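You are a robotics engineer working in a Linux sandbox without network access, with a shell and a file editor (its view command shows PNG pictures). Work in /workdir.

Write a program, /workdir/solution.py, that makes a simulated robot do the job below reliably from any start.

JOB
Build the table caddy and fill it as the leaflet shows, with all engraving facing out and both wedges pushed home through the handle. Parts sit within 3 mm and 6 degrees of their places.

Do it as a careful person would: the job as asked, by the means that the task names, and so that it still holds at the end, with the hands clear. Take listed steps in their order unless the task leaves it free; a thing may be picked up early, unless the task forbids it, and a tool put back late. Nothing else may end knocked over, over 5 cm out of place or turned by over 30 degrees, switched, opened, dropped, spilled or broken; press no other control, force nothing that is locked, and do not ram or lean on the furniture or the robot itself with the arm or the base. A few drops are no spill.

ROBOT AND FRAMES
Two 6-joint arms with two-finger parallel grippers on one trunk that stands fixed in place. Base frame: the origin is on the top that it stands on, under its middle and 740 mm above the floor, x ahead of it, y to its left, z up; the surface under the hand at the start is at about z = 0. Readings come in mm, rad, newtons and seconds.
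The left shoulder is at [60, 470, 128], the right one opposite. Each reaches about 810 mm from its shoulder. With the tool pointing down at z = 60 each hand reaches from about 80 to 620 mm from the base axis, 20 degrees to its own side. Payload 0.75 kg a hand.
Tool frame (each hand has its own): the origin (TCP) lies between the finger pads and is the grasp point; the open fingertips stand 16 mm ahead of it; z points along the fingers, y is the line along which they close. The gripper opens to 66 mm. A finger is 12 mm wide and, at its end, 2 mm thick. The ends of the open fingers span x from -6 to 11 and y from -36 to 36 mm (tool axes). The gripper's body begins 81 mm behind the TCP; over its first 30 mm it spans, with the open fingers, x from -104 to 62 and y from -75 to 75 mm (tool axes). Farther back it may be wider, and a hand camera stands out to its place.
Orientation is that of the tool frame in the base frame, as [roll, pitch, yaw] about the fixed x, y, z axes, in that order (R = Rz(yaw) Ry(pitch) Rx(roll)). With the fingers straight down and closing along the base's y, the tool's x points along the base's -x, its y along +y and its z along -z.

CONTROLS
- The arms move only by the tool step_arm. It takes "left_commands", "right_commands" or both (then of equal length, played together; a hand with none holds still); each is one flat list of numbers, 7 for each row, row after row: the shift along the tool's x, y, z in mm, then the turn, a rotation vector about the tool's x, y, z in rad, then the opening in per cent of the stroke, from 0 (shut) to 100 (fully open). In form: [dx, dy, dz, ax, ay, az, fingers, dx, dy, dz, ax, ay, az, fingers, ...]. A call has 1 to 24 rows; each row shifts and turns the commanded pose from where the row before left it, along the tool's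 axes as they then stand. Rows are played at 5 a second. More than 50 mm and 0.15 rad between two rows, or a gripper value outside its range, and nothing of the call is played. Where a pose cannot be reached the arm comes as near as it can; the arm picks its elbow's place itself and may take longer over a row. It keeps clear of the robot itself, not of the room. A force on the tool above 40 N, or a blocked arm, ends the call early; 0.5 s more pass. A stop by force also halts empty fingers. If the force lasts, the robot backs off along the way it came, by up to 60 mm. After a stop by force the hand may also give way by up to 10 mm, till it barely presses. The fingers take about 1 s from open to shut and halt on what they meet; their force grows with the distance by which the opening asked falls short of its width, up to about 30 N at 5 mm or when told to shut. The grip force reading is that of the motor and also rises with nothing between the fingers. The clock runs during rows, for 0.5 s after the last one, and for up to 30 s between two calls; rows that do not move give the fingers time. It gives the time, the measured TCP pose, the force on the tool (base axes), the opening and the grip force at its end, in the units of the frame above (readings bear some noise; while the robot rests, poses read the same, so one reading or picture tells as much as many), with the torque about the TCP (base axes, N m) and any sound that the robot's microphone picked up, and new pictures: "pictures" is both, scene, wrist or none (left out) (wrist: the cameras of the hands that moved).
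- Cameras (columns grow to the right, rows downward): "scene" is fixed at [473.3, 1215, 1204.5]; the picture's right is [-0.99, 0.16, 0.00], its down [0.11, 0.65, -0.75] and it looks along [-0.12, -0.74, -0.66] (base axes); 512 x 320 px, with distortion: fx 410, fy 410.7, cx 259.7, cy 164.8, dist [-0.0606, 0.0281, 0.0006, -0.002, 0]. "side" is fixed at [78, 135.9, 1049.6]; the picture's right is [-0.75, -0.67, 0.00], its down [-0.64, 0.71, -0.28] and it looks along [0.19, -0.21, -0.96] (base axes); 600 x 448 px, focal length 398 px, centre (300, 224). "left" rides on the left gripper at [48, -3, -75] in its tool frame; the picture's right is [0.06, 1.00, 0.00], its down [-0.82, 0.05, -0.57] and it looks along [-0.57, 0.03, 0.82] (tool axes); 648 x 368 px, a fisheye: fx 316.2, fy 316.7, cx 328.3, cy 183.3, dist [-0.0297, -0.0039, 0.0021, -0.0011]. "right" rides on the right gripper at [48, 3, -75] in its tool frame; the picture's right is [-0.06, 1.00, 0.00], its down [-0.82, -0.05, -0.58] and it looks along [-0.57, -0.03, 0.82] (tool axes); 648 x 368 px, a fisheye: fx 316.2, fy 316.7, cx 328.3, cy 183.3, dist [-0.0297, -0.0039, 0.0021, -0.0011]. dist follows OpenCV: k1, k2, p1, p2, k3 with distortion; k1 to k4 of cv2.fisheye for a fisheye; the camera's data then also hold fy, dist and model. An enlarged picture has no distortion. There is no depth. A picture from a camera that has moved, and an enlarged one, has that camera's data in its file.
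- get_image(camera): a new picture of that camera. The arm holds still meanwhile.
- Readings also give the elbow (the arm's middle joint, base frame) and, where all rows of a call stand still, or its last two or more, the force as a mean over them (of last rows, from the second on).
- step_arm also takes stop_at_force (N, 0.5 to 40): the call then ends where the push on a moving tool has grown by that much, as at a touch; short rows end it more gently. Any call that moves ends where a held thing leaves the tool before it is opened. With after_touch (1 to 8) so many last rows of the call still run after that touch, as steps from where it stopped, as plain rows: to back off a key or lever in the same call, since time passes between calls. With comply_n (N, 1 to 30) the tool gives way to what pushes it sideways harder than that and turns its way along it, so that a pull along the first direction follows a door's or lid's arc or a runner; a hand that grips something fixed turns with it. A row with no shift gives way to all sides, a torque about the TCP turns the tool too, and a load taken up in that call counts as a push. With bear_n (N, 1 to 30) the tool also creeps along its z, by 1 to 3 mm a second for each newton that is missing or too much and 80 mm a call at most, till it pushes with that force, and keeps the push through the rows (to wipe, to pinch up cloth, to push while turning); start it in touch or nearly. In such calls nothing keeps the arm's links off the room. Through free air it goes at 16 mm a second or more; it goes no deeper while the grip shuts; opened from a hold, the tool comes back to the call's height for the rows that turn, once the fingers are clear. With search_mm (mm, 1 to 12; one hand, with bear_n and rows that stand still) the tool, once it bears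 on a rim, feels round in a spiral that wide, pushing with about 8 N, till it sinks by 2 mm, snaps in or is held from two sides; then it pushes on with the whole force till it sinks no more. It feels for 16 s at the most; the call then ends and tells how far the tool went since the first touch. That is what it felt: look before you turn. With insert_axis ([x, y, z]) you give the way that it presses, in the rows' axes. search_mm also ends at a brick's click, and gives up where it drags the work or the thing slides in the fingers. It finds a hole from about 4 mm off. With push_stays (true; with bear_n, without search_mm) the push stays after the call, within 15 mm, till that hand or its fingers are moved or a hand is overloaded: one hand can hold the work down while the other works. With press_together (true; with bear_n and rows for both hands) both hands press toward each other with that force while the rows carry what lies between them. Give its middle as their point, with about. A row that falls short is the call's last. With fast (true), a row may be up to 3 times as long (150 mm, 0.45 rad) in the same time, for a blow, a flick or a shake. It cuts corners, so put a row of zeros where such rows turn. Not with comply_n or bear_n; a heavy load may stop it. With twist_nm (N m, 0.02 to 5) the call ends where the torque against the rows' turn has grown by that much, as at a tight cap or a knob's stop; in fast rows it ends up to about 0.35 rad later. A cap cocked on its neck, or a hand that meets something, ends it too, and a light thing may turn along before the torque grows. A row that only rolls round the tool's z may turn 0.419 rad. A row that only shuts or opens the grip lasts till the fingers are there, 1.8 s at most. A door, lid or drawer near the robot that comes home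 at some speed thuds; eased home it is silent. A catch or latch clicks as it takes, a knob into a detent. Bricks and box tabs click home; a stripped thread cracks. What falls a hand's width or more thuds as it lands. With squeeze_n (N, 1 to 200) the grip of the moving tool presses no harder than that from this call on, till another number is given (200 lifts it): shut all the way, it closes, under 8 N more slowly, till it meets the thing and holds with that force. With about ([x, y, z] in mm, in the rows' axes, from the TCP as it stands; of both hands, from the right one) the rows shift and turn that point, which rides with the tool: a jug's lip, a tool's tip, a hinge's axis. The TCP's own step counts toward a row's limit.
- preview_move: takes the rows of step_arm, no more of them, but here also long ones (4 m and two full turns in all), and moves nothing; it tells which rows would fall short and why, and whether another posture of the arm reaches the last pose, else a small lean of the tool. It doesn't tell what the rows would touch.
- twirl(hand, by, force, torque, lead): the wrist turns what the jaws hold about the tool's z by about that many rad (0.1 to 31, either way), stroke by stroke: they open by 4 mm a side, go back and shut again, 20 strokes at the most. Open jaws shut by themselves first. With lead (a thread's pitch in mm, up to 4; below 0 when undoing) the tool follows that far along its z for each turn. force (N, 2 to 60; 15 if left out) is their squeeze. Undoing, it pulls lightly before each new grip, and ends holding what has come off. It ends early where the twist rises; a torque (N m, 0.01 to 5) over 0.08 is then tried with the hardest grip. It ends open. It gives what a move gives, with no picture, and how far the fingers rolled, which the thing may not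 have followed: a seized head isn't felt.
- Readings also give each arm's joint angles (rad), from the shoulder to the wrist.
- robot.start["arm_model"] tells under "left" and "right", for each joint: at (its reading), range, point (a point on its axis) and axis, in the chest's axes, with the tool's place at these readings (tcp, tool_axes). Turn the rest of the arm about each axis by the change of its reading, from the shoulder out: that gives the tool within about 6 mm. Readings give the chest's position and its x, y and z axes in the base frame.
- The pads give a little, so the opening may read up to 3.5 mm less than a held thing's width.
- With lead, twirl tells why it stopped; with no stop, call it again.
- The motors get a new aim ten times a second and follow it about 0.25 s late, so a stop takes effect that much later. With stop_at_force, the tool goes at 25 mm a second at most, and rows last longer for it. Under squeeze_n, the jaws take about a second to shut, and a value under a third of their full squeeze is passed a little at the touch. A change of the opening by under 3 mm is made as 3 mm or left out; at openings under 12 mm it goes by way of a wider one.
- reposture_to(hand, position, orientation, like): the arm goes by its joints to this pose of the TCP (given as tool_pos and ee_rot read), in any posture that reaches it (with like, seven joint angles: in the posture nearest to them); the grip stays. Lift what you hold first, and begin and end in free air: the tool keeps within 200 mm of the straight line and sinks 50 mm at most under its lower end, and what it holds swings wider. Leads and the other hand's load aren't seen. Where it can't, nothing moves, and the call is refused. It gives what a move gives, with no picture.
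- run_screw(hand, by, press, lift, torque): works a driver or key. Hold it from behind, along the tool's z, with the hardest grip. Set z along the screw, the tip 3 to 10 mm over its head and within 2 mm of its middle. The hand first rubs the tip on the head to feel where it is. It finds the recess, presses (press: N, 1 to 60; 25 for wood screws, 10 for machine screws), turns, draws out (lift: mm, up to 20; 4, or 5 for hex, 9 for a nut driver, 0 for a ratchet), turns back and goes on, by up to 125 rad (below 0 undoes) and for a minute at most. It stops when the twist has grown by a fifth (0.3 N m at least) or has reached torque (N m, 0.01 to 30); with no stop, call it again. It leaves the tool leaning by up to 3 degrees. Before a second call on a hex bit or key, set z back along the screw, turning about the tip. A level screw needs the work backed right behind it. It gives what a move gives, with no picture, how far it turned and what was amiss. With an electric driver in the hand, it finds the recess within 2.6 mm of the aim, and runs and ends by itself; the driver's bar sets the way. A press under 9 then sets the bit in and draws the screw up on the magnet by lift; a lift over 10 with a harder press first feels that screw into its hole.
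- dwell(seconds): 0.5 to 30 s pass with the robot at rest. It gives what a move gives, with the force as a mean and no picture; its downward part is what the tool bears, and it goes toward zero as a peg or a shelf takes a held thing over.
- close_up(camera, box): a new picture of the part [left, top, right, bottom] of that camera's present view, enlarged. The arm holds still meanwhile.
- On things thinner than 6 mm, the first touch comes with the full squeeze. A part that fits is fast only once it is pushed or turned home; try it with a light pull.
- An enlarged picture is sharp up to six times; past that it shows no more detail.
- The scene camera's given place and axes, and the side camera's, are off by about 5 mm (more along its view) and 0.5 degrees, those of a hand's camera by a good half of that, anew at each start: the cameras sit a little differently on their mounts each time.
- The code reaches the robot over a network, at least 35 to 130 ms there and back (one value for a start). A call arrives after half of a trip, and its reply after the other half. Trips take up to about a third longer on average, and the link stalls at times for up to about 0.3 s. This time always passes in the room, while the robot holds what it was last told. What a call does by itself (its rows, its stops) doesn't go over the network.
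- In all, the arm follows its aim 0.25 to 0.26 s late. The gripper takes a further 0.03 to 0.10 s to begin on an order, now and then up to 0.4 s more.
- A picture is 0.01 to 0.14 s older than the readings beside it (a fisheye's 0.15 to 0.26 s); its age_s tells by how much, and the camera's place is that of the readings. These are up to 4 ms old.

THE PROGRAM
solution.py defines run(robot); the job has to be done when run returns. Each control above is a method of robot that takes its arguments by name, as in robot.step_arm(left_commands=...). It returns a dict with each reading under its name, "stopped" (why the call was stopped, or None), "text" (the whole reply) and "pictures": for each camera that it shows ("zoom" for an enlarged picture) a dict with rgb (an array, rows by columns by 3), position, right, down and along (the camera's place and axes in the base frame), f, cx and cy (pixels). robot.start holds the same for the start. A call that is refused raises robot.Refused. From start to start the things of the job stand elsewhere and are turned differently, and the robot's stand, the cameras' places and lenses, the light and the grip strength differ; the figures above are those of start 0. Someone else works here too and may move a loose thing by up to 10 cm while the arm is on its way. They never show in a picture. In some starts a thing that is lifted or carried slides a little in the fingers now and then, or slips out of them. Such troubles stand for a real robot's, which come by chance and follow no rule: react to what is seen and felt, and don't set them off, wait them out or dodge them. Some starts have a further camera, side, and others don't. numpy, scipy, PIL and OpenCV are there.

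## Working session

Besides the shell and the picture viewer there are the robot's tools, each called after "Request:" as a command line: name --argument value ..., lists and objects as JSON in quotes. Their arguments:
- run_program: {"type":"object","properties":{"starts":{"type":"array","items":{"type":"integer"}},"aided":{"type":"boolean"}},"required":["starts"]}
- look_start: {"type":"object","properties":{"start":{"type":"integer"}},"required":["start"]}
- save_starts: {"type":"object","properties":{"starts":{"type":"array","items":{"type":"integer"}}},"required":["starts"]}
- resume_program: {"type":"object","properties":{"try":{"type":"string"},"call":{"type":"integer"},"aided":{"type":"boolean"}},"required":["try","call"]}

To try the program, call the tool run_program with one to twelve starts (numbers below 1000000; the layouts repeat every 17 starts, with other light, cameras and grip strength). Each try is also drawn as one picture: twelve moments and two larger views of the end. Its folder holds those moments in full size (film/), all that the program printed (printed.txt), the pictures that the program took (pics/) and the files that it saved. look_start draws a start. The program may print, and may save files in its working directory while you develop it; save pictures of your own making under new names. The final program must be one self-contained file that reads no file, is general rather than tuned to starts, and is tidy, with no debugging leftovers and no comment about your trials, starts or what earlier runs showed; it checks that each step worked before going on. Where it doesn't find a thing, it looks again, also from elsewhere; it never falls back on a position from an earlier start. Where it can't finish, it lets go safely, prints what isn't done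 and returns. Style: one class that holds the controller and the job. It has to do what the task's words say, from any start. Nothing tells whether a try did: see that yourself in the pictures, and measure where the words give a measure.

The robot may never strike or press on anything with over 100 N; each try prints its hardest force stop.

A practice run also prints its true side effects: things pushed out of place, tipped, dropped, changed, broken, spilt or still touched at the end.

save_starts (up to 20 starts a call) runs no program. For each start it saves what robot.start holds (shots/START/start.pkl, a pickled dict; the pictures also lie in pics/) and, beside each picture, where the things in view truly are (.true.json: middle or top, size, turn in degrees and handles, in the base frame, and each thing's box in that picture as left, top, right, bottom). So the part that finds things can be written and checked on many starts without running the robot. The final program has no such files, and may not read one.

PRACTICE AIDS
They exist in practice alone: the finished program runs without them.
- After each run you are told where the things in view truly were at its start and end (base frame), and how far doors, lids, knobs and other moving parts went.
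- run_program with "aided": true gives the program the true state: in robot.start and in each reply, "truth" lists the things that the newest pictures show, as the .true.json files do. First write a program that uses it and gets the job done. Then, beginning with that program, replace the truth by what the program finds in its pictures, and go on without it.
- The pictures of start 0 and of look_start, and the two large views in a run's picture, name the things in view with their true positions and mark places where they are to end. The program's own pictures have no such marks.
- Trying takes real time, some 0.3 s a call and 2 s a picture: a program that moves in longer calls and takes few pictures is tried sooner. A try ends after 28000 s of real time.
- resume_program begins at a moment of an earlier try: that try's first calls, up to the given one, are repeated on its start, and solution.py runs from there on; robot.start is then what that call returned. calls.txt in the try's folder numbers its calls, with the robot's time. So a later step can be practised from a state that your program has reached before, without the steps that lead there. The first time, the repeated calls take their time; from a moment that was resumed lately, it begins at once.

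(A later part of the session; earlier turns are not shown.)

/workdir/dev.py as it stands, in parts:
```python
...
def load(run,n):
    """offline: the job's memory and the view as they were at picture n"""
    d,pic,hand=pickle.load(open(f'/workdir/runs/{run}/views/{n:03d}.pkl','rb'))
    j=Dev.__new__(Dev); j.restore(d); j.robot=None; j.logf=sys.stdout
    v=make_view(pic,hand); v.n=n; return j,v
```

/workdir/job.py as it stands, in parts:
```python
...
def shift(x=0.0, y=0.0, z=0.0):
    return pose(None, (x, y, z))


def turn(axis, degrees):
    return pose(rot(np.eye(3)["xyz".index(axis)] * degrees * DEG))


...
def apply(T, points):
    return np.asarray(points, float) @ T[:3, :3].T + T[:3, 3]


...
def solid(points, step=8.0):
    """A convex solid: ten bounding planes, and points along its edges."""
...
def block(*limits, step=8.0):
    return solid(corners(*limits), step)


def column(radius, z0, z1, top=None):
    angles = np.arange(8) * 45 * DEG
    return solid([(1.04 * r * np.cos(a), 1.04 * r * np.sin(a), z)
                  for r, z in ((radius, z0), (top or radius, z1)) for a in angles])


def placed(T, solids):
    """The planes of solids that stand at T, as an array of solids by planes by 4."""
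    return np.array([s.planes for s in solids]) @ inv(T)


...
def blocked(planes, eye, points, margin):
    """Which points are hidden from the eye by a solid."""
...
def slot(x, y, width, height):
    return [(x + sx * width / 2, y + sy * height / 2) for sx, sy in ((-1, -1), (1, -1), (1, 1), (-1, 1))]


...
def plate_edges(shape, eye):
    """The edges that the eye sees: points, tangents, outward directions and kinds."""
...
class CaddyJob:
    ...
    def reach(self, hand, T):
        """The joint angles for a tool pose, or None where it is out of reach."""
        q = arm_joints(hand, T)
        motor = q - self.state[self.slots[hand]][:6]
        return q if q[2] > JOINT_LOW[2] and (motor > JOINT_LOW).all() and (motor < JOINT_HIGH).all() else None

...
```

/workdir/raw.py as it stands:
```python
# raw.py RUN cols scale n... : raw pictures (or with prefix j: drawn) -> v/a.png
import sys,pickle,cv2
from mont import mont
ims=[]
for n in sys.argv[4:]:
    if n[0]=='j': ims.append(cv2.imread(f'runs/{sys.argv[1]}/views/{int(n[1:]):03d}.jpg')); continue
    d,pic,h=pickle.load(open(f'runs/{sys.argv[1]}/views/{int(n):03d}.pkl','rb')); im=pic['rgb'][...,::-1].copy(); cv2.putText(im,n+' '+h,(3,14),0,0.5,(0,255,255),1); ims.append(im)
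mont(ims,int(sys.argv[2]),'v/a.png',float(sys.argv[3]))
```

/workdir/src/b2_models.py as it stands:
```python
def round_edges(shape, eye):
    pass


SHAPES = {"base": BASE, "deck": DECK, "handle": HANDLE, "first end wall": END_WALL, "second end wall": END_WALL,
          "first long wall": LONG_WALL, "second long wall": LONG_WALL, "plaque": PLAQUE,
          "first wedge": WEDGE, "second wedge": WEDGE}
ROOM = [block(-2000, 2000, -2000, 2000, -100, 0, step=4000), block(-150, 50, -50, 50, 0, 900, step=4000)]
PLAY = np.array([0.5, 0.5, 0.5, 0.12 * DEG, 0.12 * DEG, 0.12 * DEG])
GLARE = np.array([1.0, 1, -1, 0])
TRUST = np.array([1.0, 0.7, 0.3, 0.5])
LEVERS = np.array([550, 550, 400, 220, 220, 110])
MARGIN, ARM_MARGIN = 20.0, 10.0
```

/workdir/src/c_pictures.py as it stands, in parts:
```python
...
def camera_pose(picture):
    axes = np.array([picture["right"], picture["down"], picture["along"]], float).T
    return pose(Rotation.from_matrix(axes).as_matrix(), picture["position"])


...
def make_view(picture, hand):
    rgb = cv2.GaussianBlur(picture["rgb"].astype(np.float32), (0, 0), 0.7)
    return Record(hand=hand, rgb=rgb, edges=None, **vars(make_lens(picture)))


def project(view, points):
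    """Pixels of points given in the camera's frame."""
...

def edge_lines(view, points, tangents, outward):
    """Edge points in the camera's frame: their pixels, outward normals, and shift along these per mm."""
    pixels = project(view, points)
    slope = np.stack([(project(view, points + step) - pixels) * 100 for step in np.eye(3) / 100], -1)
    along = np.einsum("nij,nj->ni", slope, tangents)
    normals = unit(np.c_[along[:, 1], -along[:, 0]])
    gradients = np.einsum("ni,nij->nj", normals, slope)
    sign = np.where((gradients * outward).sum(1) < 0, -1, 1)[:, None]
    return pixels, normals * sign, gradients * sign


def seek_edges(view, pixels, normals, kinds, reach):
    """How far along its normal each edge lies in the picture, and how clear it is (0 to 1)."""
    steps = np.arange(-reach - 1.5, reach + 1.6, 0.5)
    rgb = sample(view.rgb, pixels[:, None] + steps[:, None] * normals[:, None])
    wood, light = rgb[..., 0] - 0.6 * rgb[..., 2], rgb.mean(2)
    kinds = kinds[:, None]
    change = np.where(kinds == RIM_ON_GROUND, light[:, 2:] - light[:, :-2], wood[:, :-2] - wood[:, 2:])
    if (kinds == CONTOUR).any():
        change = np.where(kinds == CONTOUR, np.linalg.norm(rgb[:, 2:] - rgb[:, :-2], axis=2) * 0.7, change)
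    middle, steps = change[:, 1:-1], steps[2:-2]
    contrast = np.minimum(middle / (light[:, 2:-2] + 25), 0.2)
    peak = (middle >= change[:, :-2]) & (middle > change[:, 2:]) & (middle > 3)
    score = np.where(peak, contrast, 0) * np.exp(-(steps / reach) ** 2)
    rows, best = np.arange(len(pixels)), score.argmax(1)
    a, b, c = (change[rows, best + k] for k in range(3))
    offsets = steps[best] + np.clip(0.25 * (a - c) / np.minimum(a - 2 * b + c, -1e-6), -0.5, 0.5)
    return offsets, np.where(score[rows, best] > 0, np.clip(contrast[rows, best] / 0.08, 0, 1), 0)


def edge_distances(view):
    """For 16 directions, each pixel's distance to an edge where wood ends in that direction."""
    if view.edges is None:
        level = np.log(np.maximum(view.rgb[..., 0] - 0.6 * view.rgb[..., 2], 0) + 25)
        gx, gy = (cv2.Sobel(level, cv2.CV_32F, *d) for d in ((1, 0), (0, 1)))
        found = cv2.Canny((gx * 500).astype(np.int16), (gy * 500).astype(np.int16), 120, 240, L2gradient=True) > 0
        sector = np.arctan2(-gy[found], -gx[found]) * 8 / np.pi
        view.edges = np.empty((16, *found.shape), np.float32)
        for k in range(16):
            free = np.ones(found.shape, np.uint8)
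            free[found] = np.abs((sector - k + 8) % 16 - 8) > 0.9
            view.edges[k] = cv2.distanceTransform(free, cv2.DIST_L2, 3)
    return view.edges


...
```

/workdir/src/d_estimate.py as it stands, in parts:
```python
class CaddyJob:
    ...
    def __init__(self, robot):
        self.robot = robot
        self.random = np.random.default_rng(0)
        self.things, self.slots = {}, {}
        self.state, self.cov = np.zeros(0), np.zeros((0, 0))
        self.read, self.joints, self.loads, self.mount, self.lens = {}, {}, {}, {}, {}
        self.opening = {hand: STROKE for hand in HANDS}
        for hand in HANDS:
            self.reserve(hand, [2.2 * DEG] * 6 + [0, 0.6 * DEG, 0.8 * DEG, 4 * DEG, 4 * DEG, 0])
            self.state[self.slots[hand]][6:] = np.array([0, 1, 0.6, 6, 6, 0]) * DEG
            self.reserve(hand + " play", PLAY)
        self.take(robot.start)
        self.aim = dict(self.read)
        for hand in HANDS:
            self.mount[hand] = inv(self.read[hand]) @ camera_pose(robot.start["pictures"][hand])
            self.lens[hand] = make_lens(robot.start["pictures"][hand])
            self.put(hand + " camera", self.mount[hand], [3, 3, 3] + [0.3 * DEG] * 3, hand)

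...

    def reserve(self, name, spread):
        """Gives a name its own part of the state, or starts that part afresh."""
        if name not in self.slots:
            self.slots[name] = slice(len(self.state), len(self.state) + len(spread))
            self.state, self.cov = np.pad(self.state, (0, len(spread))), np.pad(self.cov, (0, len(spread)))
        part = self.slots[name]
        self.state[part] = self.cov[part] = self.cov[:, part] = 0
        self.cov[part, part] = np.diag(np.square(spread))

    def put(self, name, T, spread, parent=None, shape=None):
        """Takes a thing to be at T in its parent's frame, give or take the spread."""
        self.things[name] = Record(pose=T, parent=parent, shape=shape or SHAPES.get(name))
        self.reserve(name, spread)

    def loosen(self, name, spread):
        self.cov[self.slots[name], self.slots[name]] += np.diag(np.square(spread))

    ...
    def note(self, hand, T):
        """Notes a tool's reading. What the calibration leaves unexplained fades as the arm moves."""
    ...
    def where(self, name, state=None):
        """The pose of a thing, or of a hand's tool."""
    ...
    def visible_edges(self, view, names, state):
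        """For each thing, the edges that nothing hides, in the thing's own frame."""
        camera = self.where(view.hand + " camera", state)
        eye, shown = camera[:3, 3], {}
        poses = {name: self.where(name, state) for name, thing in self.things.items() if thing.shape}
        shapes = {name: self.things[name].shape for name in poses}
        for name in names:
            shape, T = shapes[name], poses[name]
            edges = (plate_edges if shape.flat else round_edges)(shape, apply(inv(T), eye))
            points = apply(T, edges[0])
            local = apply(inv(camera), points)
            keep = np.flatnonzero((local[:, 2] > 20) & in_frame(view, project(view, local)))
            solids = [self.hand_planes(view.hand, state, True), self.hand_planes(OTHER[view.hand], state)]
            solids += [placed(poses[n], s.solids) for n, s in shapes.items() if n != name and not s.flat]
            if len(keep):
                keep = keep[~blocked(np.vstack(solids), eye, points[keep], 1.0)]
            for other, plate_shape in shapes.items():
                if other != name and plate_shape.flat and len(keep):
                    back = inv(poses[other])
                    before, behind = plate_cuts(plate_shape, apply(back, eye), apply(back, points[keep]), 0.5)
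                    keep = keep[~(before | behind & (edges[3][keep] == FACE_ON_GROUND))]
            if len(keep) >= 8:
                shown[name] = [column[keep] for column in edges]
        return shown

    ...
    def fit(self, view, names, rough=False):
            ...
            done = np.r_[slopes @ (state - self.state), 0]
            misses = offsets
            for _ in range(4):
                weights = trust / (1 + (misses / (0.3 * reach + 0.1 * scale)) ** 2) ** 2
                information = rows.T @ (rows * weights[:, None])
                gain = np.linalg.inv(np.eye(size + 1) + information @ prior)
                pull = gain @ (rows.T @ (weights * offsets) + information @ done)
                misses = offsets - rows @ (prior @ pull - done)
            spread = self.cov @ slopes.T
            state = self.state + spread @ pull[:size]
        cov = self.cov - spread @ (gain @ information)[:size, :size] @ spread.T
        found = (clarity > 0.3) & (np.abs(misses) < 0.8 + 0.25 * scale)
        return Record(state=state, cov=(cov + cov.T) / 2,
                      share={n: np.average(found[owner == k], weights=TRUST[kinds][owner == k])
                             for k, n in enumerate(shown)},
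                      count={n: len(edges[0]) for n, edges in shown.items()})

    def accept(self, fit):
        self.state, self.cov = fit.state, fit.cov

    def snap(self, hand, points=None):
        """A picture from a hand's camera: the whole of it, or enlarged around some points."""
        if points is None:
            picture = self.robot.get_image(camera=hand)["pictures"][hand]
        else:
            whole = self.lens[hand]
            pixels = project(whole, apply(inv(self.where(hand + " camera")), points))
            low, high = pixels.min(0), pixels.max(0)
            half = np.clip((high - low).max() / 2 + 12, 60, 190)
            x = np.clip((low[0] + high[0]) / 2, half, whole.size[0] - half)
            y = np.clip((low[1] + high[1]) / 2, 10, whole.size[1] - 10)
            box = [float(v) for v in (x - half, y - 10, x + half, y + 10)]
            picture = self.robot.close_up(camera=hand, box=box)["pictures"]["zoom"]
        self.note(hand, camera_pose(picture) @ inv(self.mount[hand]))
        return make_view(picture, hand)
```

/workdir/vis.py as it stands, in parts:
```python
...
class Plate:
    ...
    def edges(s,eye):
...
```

View /workdir/start0/pics/000_scene.png

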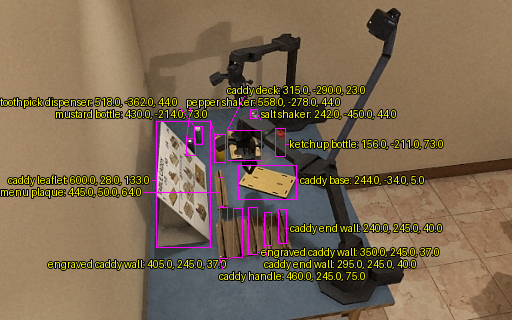

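View /workdir/start0/pics/000_side.png

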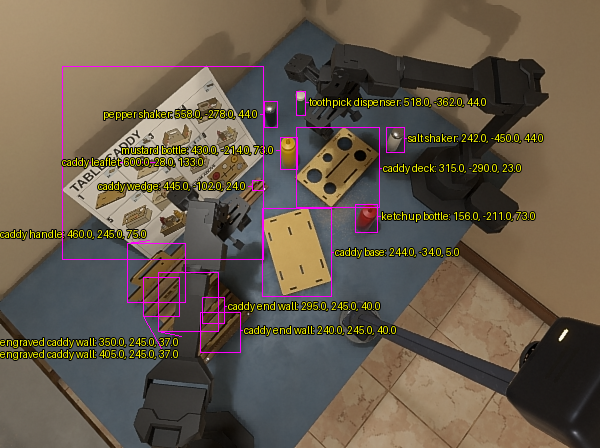

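```bash
cd /workdir; ls runs; ls runs/014_start14 runs/014_start14/views | head -80; cat runs/014_start14/log.txt; cat mont.py; python3 - <<'E'
import json
t=json.load(open('/workdir/shots/0/pics/000_side.true.json'))
for x in (t if isinstance(t,list) else t['things']): print(x)
E
```

```text
002_start13
003_start13
005_start13
006_start13
007_start13
008_start0
008_start1
008_start2
008_start3
009_start1
009_start24
009_start28
009_start4
010_start1
010_start4
011_start4
012_start4
013_start14
013_start4
014_start14
runs/014_start14:
calls.txt
film
film.png
log.txt
mark_end.pkl
pics
printed.txt
solution.py
views

runs/014_start14/views:
001.jpg
001.pkl
002.jpg
002.pkl
003.jpg
003.pkl
004.jpg
004.pkl
005.jpg
005.pkl
006.jpg
006.pkl
007.jpg
007.pkl
008.jpg
008.pkl
009.jpg
009.pkl
010.jpg
010.pkl
011.jpg
011.pkl
012.jpg
012.pkl
013.jpg
013.pkl
014.jpg
014.pkl
015.jpg
015.pkl
016.jpg
016.pkl
017.jpg
017.pkl
018.jpg
018.pkl
019.jpg
019.pkl
020.jpg
020.pkl
021.jpg
021.pkl
022.jpg
022.pkl
023.jpg
023.pkl
024.jpg
024.pkl
[8] fit 1 left rough {'base': (0.96, 534)} 0.25s
[14] fit 2 left rough {'base': (0.94, 502)} 0.18s
[22] fit 3 left rough {'base': (0.95, 550)} 0.22s
[27] fit 4 left rough {'base': (0.88, 677)} 0.17s
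[27] no free way for the left arm [205.   -32.     7.65] -50 15 250 150
[27] left off [ 1.17 -0.47 -0.12 -1.51  1.8  -2.28] flex [0.22 0.63 3.27 5.37] mount [ 0.63  2.23 -0.59 -0.   -0.   -0.06] +- [0.49 0.55 0.93] play [ 0.08  0.1   0.09  0.05 -0.05 -0.07]
[27] right off [0. 0. 0. 0. 0. 0.] flex [1.  0.6 6.  6. ] mount [0. 0. 0. 0. 0. 0.] +- [3. 3. 3.] play [0. 0. 0. 0. 0. 0.]
[34] fit 5 left  {} 0.00s
[36] fit 6 left  {'base': (0.88, 93)} 0.03s
[41] fit 7 left  {'base': (0.83, 287)} 0.03s
[45] fit 8 left  {} 0.00s
[49] fit 9 left  {} 0.00s
[52] fit 10 left  {} 0.00s
[60] fit 11 right rough {'base': (0.95, 552), 'deck': (0.95, 29)} 0.17s
[64] fit 12 right rough {'base': (0.76, 80), 'deck': (0.95, 762)} 0.21s
[73] fit 13 right rough {'deck': (0.95, 782)} 0.21s
[81] fit 14 right rough {'base': (0.87, 683)} 0.18s
[84] fit 15 right rough {'base': (0.78, 162), 'deck': (0.93, 885)} 0.20s
[84] left off [ 0.96 -0.3  -0.18 -1.4   1.86 -2.08] flex [ 0.16  0.46 -0.15  1.22] mount [ 0.68  2.43 -0.82 -0.05 -0.05 -0.09] +- [0.47 0.48 0.64] play [-0. -0.  0.  0. -0. -0.]
[84] right off [ 1.07  0.72 -1.5  -2.84  1.39  2.74] flex [-0.54  0.61  4.58  4.83] mount [-0.23 -0.08  2.58 -0.18 -0.14 -0.04] +- [0.46 0.48 0.65] play [-0.14  0.32  0.48  0.04 -0.08 -0.02]
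[88] fit 16 right  {} 0.00s
[91] fit 17 right  {} 0.00s
[91] ketchup bottle [ 599. -408.   73.] 18
[95] fit 18 right  {} 0.00s
[95] mustard bottle [ 427. -210.   73.] 19
[98] fit 19 right  {'deck': (1.0, 28)} 0.02s
[98] salt shaker [ 516. -280.   44.] 20
[101] fit 20 right  {} 0.00s
[101] pepper shaker [ 292. -569.   44.] 21
[104] fit 21 right  {} 0.00s
[104] toothpick dispenser [ 267. -444.   44.] 22
[104] no free way for the right arm [ 267. -444.   44.] 7.159080423076813 45 270 0
[108] fit 22 right  {'deck': (0.95, 200)} 0.03s
[113] fit 23 right  {} 0.00s
[119] fit 24 right  {} 0.00s
[119] left off [ 0.95 -0.3  -0.18 -1.39  1.85 -2.08] flex [ 0.16  0.48 -0.31  1.17] mount [ 0.65  2.39 -0.79 -0.06 -0.05 -0.09] +- [0.47 0.48 0.64] play [-0. -0. -0.  0. -0. -0.]
[119] right off [ 1.13  0.67 -1.42 -2.89  1.38  2.81] flex [-0.47  0.46  4.85  3.95] mount [-0.11 -0.15  2.58 -0.17 -0.14 -0.04] +- [0.45 0.47 0.64] play [0. 0. 0. 0. 0. 0.]
[119] MARK end call 56
import sys,cv2,numpy as np
def mont(files,cols,out,scale=1.0,labels=True):
    ims=[cv2.imread(f) if isinstance(f,str) else f for f in files]
    ims=[cv2.resize(i,None,fx=scale,fy=scale,interpolation=cv2.INTER_CUBIC if scale>1 else cv2.INTER_AREA) for i in ims]
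    h=max(i.shape[0] for i in ims); w=max(i.shape[1] for i in ims)
    rows=(len(ims)+cols-1)//cols
    M=np.zeros((rows*h,cols*w,3),np.uint8)
    for k,i in enumerate(ims):
        r,c=divmod(k,cols); M[r*h:r*h+i.shape[0],c*w:c*w+i.shape[1]]=i
        if labels and isinstance(files[k],str): cv2.putText(M,files[k][-28:],(c*w+3,r*h+12),0,0.4,(0,255,255),1)
    cv2.imwrite(out,M)
if __name__=='__main__':
    mont(sys.argv[4:],int(sys.argv[2]),sys.argv[1],float(sys.argv[3]))
{'name': 'caddy base', 'centre': [244.0, -34.0, 5.0], 'size': [212.0, 132.0, 10.0], 'yaw': 148.0, 'tilt': 0, 'foot_top_z': [0.0, 11.0], 'box': [262, 208, 331, 296]}
{'name': 'caddy end wall', 'centre': [240.0, 245.0, 40.0], 'size': [118.0, 64.0, 6.0], 'yaw': -90.0, 'tilt': 90, 'foot_top_z': [8.0, 72.0], 'box': [200, 312, 240, 352]}
{'name': 'engraved caddy wall', 'centre': [350.0, 245.0, 37.0], 'size': [185.0, 58.0, 6.0], 'yaw': -90.0, 'tilt': 90, 'foot_top_z': [8.0, 66.0], 'box': [158, 272, 218, 331]}
{'name': 'caddy end wall', 'centre': [295.0, 245.0, 40.0], 'size': [118.0, 64.0, 6.0], 'yaw': -90.0, 'tilt': 90, 'foot_top_z': [8.0, 72.0], 'box': [202, 297, 224, 323]}
{'name': 'engraved caddy wall', 'centre': [405.0, 245.0, 37.0], 'size': [185.0, 58.0, 6.0], 'yaw': -90.0, 'tilt': 90, 'foot_top_z': [8.0, 66.0], 'box': [143, 277, 179, 316]}
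{'name': 'caddy handle', 'centre': [460.0, 245.0, 75.0], 'size': [185.0, 133.0, 6.0], 'yaw': -90.0, 'tilt': 90, 'foot_top_z': [8.0, 141.0], 'box': [127, 243, 185, 302]}
{'name': 'ketchup bottle', 'centre': [156.0, -211.0, 73.0], 'size': [42.0, 42.0, 146.0], 'yaw': -103.0, 'tilt': 0, 'foot_top_z': [0.0, 146.0], 'box': [355, 204, 377, 232]}
{'name': 'mustard bottle', 'centre': [430.0, -214.0, 73.0], 'size': [42.0, 42.0, 146.0], 'yaw': -83.0, 'tilt': 0, 'foot_top_z': [0.0, 146.0], 'box': [280, 137, 297, 169]}
{'name': 'salt shaker', 'centre': [242.0, -450.0, 44.0], 'size': [34.0, 34.0, 88.0], 'yaw': 36.0, 'tilt': 0, 'foot_top_z': [0.0, 88.0], 'box': [386, 127, 404, 152]}
{'name': 'pepper shaker', 'centre': [558.0, -278.0, 44.0], 'size': [34.0, 34.0, 88.0], 'yaw': 161.0, 'tilt': 0, 'foot_top_z': [0.0, 88.0], 'box': [264, 101, 277, 127]}
{'name': 'toothpick dispenser', 'centre': [518.0, -362.0, 44.0], 'size': [27.0, 27.0, 87.0], 'yaw': -139.0, 'tilt': 0, 'foot_top_z': [0.0, 87.0], 'box': [296, 91, 305, 115]}
{'name': 'caddy deck', 'centre': [315.0, -290.0, 23.0], 'size': [212.0, 132.0, 6.0], 'yaw': -90.0, 'tilt': 0, 'foot_top_z': [20.0, 26.0], 'box': [296, 127, 379, 207]}
{'name': 'caddy wedge', 'centre': [445.0, -102.0, 24.0], 'size': [36.0, 32.0, 6.0], 'yaw': -90.0, 'tilt': 90, 'foot_top_z': [8.0, 40.0], 'box': [252, 180, 263, 190]}
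{'name': 'menu plaque', 'centre': [445.0, 50.0, 64.0], 'size': [55.0, 112.0, 6.0], 'yaw': -90.0, 'tilt': 90, 'foot_top_z': [8.0, 120.0]}
{'name': 'caddy leaflet', 'centre': [600.0, 28.0, 133.0], 'size': [420.0, 193.0, 265.0], 'yaw': -91.0, 'tilt': 0, 'foot_top_z': [0.0, 265.0], 'box': [62, 66, 263, 259]}
```

```bash
cd /workdir; python3 raw.py 014_start14 3 0.8 5 6 7 8 9 10; cp v/a.png v/b.png; python3 raw.py 014_start14 3 0.8 16 17 18 19 20 21
```

```text
(no output)
```

View /workdir/v/b.png

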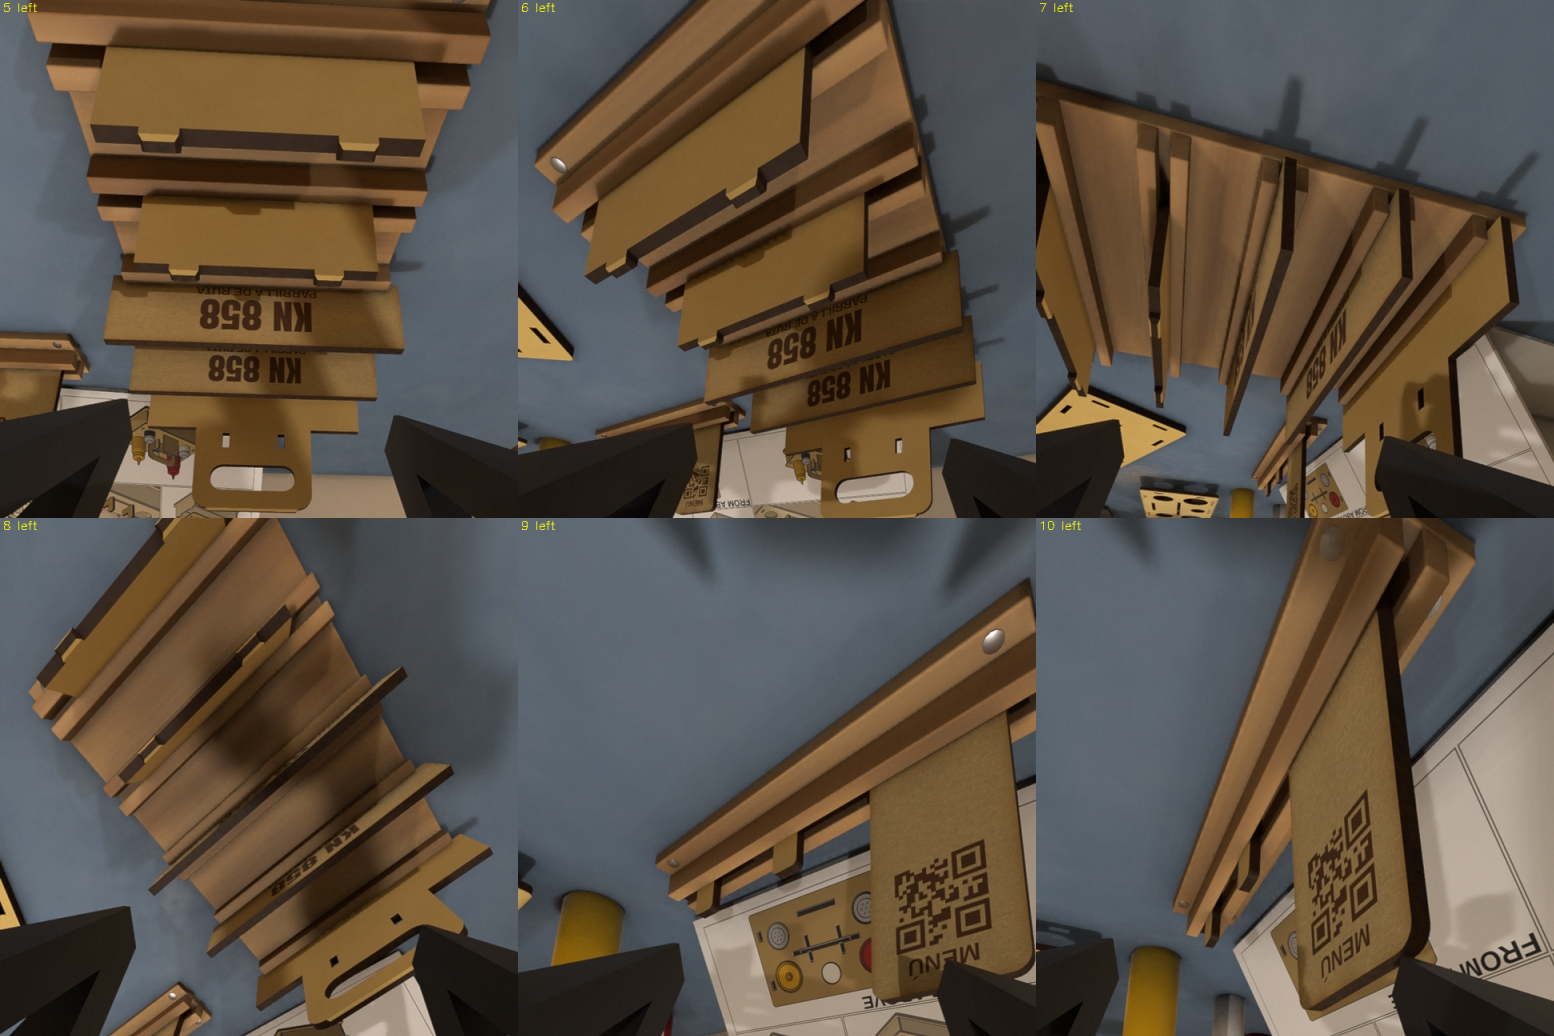

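View /workdir/v/a.png

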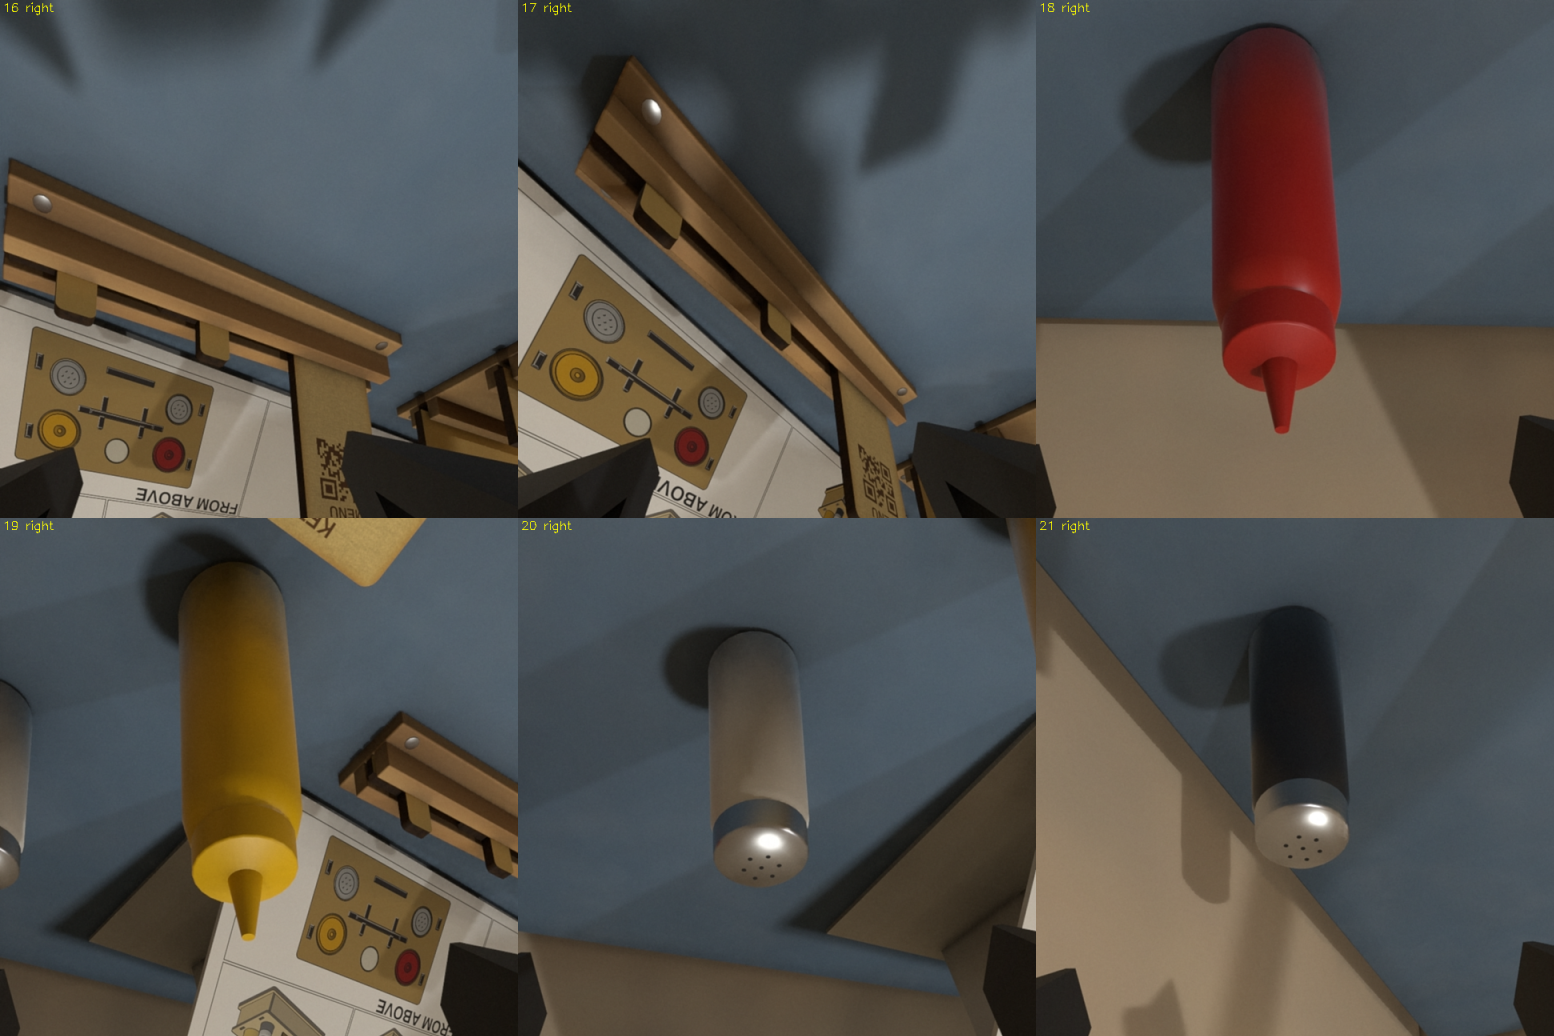

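```bash
cd /workdir
python3 - <<'E'
import re
p='/workdir/src/b2_models.py'
open(p,'w').write('''def turned(profile, colour, grip):
    """A round thing standing on its origin, from (radius, bottom, top) sections."""
    height = profile[-1][2]
    return Record(flat=False, profile=profile, colour=colour, grip=grip, radius=profile[0][0], height=height,
                  middle=np.array([0, 0, height / 2]), solids=[column(*section) for section in profile])


def round_edges(shape, eye):
    """The outline of a round thing as the eye sees it, in the form of plate_edges."""
    bearing, away = np.arctan2(eye[1], eye[0]), np.hypot(eye[0], eye[1])
    points, tangents, outward = [], [], []
    for radius, bottom, top in shape.profile[:2]:
        half = np.arccos(min(radius / away, 1))
        for angle in (bearing - half, bearing + half) if half > 0.5 else ():
            for z in np.arange(bottom + 4, top - 2, 2.0):
                outward.append((np.cos(angle), np.sin(angle), 0))
                points.append((radius * np.cos(angle), radius * np.sin(angle), z))
                tangents.append((0, 0, 1))
    for (radius, bottom, top), far in zip(shape.profile[:2], (False, True)):
        for angle in bearing + np.pi * far + np.linspace(-1.1, 1.1, 18) if eye[2] > top + 10 else ():
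            outward.append((np.cos(angle), np.sin(angle), 0))
            points.append(((radius - 0.7) * np.cos(angle), (radius - 0.7) * np.sin(angle), top - 0.7 if far else 0.7))
            tangents.append((-np.sin(angle), np.cos(angle), 0))
    return (*(np.reshape(a, (-1, 3)) for a in (points, tangents, outward)), np.full(len(points), CONTOUR))


def fixture(*solids):
    return Record(flat=False, profile=None, solids=list(solids))


BOTTLE = [(21, 0, 102), (18, 104, 120), (6, 120, 146)]
SHAKER = [(17, 0, 72), (16, 72, 85), (11, 85, 88)]
SHAPES = {
    "base": BASE, "deck": DECK, "handle": HANDLE, "plaque": PLAQUE,
    "first end wall": END_WALL, "second end wall": END_WALL,
    "first long wall": LONG_WALL, "second long wall": LONG_WALL,
    "first wedge": WEDGE, "second wedge": WEDGE,
    "ketchup": turned(BOTTLE, None, 92), "mustard": turned(BOTTLE, None, 92),
    "salt": turned(SHAKER, None, 74), "pepper": turned(SHAKER, None, 74),
    "toothpicks": turned([(13.5, 0, 72), (13.5, 72, 87)], None, 74),
    "racks": fixture(block(-135, 135, -85, 85, 0, 24), block(70, 120, -370, -160, 0, 8),
                     block(83, 107, -370, -160, 0, 24), block(-92, 22, -574, -496, 0, 19)),
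    "walls": fixture(block(380, 900, -1500, 900, 0, 900, step=4000), block(-900, 900, -1500, -875, 0, 900, step=4000)),
    "leaflet": fixture(solid([(x, y, z) for x, z in ((-98, 0), (98, 0), (0, 268)) for y in (-211, 211)])),
}
ROOM = [block(-2000, 2000, -2000, 2000, -100, 0, step=4000), block(-150, 48, -48, 48, 0, 900, step=4000)]
STANDS = [placed(shift(*SHOULDER[hand][:2]), [column(100, 0, 40)]) for hand in HANDS]

# Where each part stands in the racks, and where it belongs on the base.
IN_RACK = {name: shift(x, y, z) @ turn("z", -90) @ UPRIGHT for name, (x, y, z) in {
    "handle": (110, 0, 16), "first end wall": (-110, 0, 16), "second end wall": (-55, 0, 16),
    "first long wall": (0, 0, 16), "second long wall": (55, 0, 16),
    "first wedge": (95, -345, 8), "second wedge": (95, -280, 8), "plaque": (95, -195, 8)}.items()}
TOP = shift(z=THICK / 2)
ON_BASE = {
    "handle": TOP @ UPRIGHT,
    "first end wall": TOP @ shift(x=-96) @ turn("z", 90) @ UPRIGHT,
    "second end wall": TOP @ shift(x=96) @ turn("z", 90) @ UPRIGHT,
    "first long wall": TOP @ shift(y=56) @ turn("z", 180) @ UPRIGHT,
    "second long wall": TOP @ shift(y=-56) @ UPRIGHT,
    "deck": shift(z=WALL + THICK),
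    "first wedge": TOP @ shift(-24, -THICK / 2, WALL + THICK) @ turn("z", 90) @ UPRIGHT,
    "second wedge": TOP @ shift(24, -THICK / 2, WALL + THICK) @ turn("z", 90) @ UPRIGHT,
    "salt": TOP @ shift(-66, -28), "pepper": TOP @ shift(66, -28), "toothpicks": TOP @ shift(0, 37),
    "ketchup": TOP @ shift(-66, 28.5), "mustard": TOP @ shift(66, 28.5),
    "plaque": TOP @ shift(y=-47) @ UPRIGHT,
}
SITE = shift(230, 0, BASE_TOP - THICK / 2) @ turn("z", 180)


def spread(*values):
    """Three lengths in mm and three angles in degrees."""
    return np.array(values) * [1, 1, 1, DEG, DEG, DEG]


PLAY = spread(0.5, 0.5, 0.5, 0.12, 0.12, 0.12)
GLARE = np.array([1.0, 1, -1, 0])
TRUST = np.array([1.0, 0.7, 0.3, 0.5])
LEVERS = np.array([550, 550, 400, 220, 220, 110])
RUN_UP = np.array([1.0, 2.0, 1.6, 1.4, 1.4, 1.6]) * DEG
MARGIN, ARM_MARGIN = 20.0, 10.0


''')
p='/workdir/src/c_pictures.py'
s=open(p).read()
s=s.replace("wood, light = rgb[..., 0] - 0.6 * rgb[..., 2], rgb.mean(2)","wood, light = woodiness(rgb), rgb.mean(2)")
s=s.replace("np.maximum(view.rgb[..., 0] - 0.6 * view.rgb[..., 2], 0) + 25","np.maximum(woodiness(view.rgb), 0) + 25")
s=s.replace("def edge_lines(",'''def woodiness(rgb):
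    return rgb @ np.float32([0.55, 0.5, -0.8])


def edge_lines(''')
open(p,'w').write(s)
p='/workdir/src/d_estimate.py'
s=open(p).read()
s=s.replace("def reserve(self, name, spread):","def reserve(self, name, doubt):").replace("len(self.state) + len(spread))","len(self.state) + len(doubt))").replace("np.pad(self.state, (0, len(spread))), np.pad(self.cov, (0, len(spread)))","np.pad(self.state, (0, len(doubt))), np.pad(self.cov, (0, len(doubt)))").replace("self.cov[part, part] = np.diag(np.square(spread))","self.cov[part, part] = np.diag(np.square(doubt))")
s=s.replace('''def put(self, name, T, spread, parent=None, shape=None):
        """Takes a thing to be at T in its parent's frame, give or take the spread."""
        self.things[name] = Record(pose=T, parent=parent, shape=shape or SHAPES.get(name))
        self.reserve(name, spread)''','''def put(self, name, T, doubt, parent=None):
        """Takes a thing to be at T in its parent's frame, give or take the doubt."""
        self.things[name] = Record(pose=T, parent=parent, shape=SHAPES.get(name))
        self.reserve(name, doubt)

    def relative(self, name, frame):
        return inv(self.where(frame)) @ self.where(name)''')
s=s.replace("def loosen(self, name, spread):","def loosen(self, name, doubt):").replace("+= np.diag(np.square(spread))","+= np.diag(np.square(doubt))")
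s=s.replace("spread = self.cov @ slopes.T","link = self.cov @ slopes.T").replace("self.state + spread @ pull","self.state + link @ pull").replace("self.cov - spread @ (gain @ information)[:size, :size] @ spread.T","self.cov - link @ (gain @ information)[:size, :size] @ link.T")
s=s.replace("[3, 3, 3] + [0.3 * DEG] * 3","spread(3, 3, 3, 0.3, 0.3, 0.3)")
s=s.replace("self.opening = {hand: STROKE for hand in HANDS}","self.opening = {hand: STROKE for hand in HANDS}\n        self.trim = {hand: np.zeros(6) for hand in HANDS}")
s=s.replace('''            if len(keep):
                keep = keep[~blocked(np.vstack(solids), eye, points[keep], 1.0)]
''','''            if len(keep):
                keep = keep[~blocked(np.vstack(solids), eye, points[keep], 1.0)]
            if len(keep) and "racks" in poses:
                beyond = points[keep] + 3 * (points[keep] - eye)
                backed = blocked(placed(poses["racks"], shapes["racks"].solids), eye, beyond, 1.0)
                keep = keep[~backed | (edges[3][keep] != FACE_ON_GROUND)]
''')
a=s.index("    def snap(")
s=s[:a]+'''    def snap(self, hand, points=None):
        """A picture from a hand's camera: the whole of it, or enlarged around some points."""
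        if points is None:
            picture = self.robot.get_image(camera=hand)["pictures"][hand]
        else:
            whole = self.lens[hand]
            pixels = np.clip(project(whole, apply(inv(self.where(hand + " camera")), points)), 0, whole.size)
            low, high = pixels.min(0), pixels.max(0)
            half = np.clip((high - low).max() / 2 + 10, 60, whole.size[1] / 2)
            middle = np.clip((low + high) / 2, half, whole.size - half)
            box = np.r_[middle - half, middle + half].tolist()
            picture = self.robot.close_up(camera=hand, box=box)["pictures"]["zoom"]
        self.note(hand, camera_pose(picture) @ inv(self.mount[hand]))
        return make_view(picture, hand)

    def match(self, view, names, rough=False):
        """Takes in what a picture shows of some things. Gives those that it truly shows."""
        names = [name for name in names if name in self.things]
        while names:
            fit = self.fit(view, names, rough)
            poor = [name for name, share in fit.share.items() if share < 0.55]
            if not poor:
                self.accept(fit)
                return set(fit.share)
            names.remove(min(poor, key=fit.share.get))
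        return set()

    def outline(self, *names):
        """Points all round some things."""
        return np.vstack([apply(self.where(name), s.points) for name in names for s in SHAPES[name].solids])

'''
open(p,'w').write(s)
E
python3 - <<'E'
import pickle
for s in range(17):
    d=pickle.load(open(f'/workdir/shots/{s}/start.pkl','rb'))
    print(s,d['left_tool_pos'],d['right_tool_pos'],d['left_ee_rot'],list(d['pictures']))
E
```

```text
0 [342.0, 83.3, 207.8] [329.8, -257.2, 278.4] [3.123, -0.014, 3.135] ['scene', 'right', 'left', 'side']
1 [337.6, 100.4, 208.2] [374.6, -182.4, 209.7] [3.122, -0.016, 3.135] ['scene', 'right', 'left', 'side']
2 [287.9, 20.5, 254.5] [375.4, -288.9, 250.4] [3.121, -0.01, 3.136] ['scene', 'right', 'left', 'side']
3 [394.6, 470.8, 202.2] [319.3, -440.3, 303.3] [3.141, -0.019, 3.138] ['scene', 'right', 'left', 'side']
4 [322.3, 145.3, 248.0] [323.0, -140.8, 262.2] [3.124, -0.014, 3.138] ['scene', 'right', 'left', 'side']
5 [346.7, 61.2, 207.9] [405.1, -317.3, 253.4] [3.123, -0.014, 3.135] ['scene', 'right', 'left', 'side']
6 [333.9, 111.9, 209.2] [327.0, -129.6, 209.3] [3.124, -0.014, 3.135] ['scene', 'right', 'left', 'side']
7 [378.5, 175.5, 208.6] [318.0, -152.4, 209.8] [3.128, -0.017, 3.138] ['scene', 'right', 'left', 'side']
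8 [349.1, 43.0, 207.6] [297.5, -294.6, 324.2] [3.122, -0.014, 3.133] ['scene', 'right', 'left', 'side']
9 [286.9, 16.2, 207.9] [325.4, -262.2, 275.1] [3.121, -0.01, 3.133] ['scene', 'right', 'left', 'side']
10 [394.0, 468.8, 201.8] [243.5, -373.0, 315.2] [3.14, -0.021, 3.141] ['scene', 'right', 'left', 'side']
11 [336.3, 106.5, 208.6] [285.0, -209.1, 288.1] [3.124, -0.012, 3.136] ['scene', 'right', 'left', 'side']
12 [280.7, 66.5, 269.8] [293.2, -197.3, 292.3] [3.123, -0.013, 3.136] ['scene', 'right', 'left', 'side']
13 [286.9, 0.3, 207.6] [305.9, -322.7, 242.1] [3.121, -0.012, 3.133] ['scene', 'right', 'left', 'side']
14 [394.9, 470.8, 205.0] [369.1, -307.8, 210.8] [3.141, -0.017, 3.138] ['scene', 'right', 'left', 'side']
15 [286.9, -12.7, 206.8] [365.2, -402.7, 244.0] [3.122, -0.011, 3.131] ['scene', 'right', 'left', 'side']
16 [344.1, 73.8, 207.6] [392.5, -271.3, 209.6] [3.122, -0.014, 3.135] ['scene', 'right', 'left', 'side']
```

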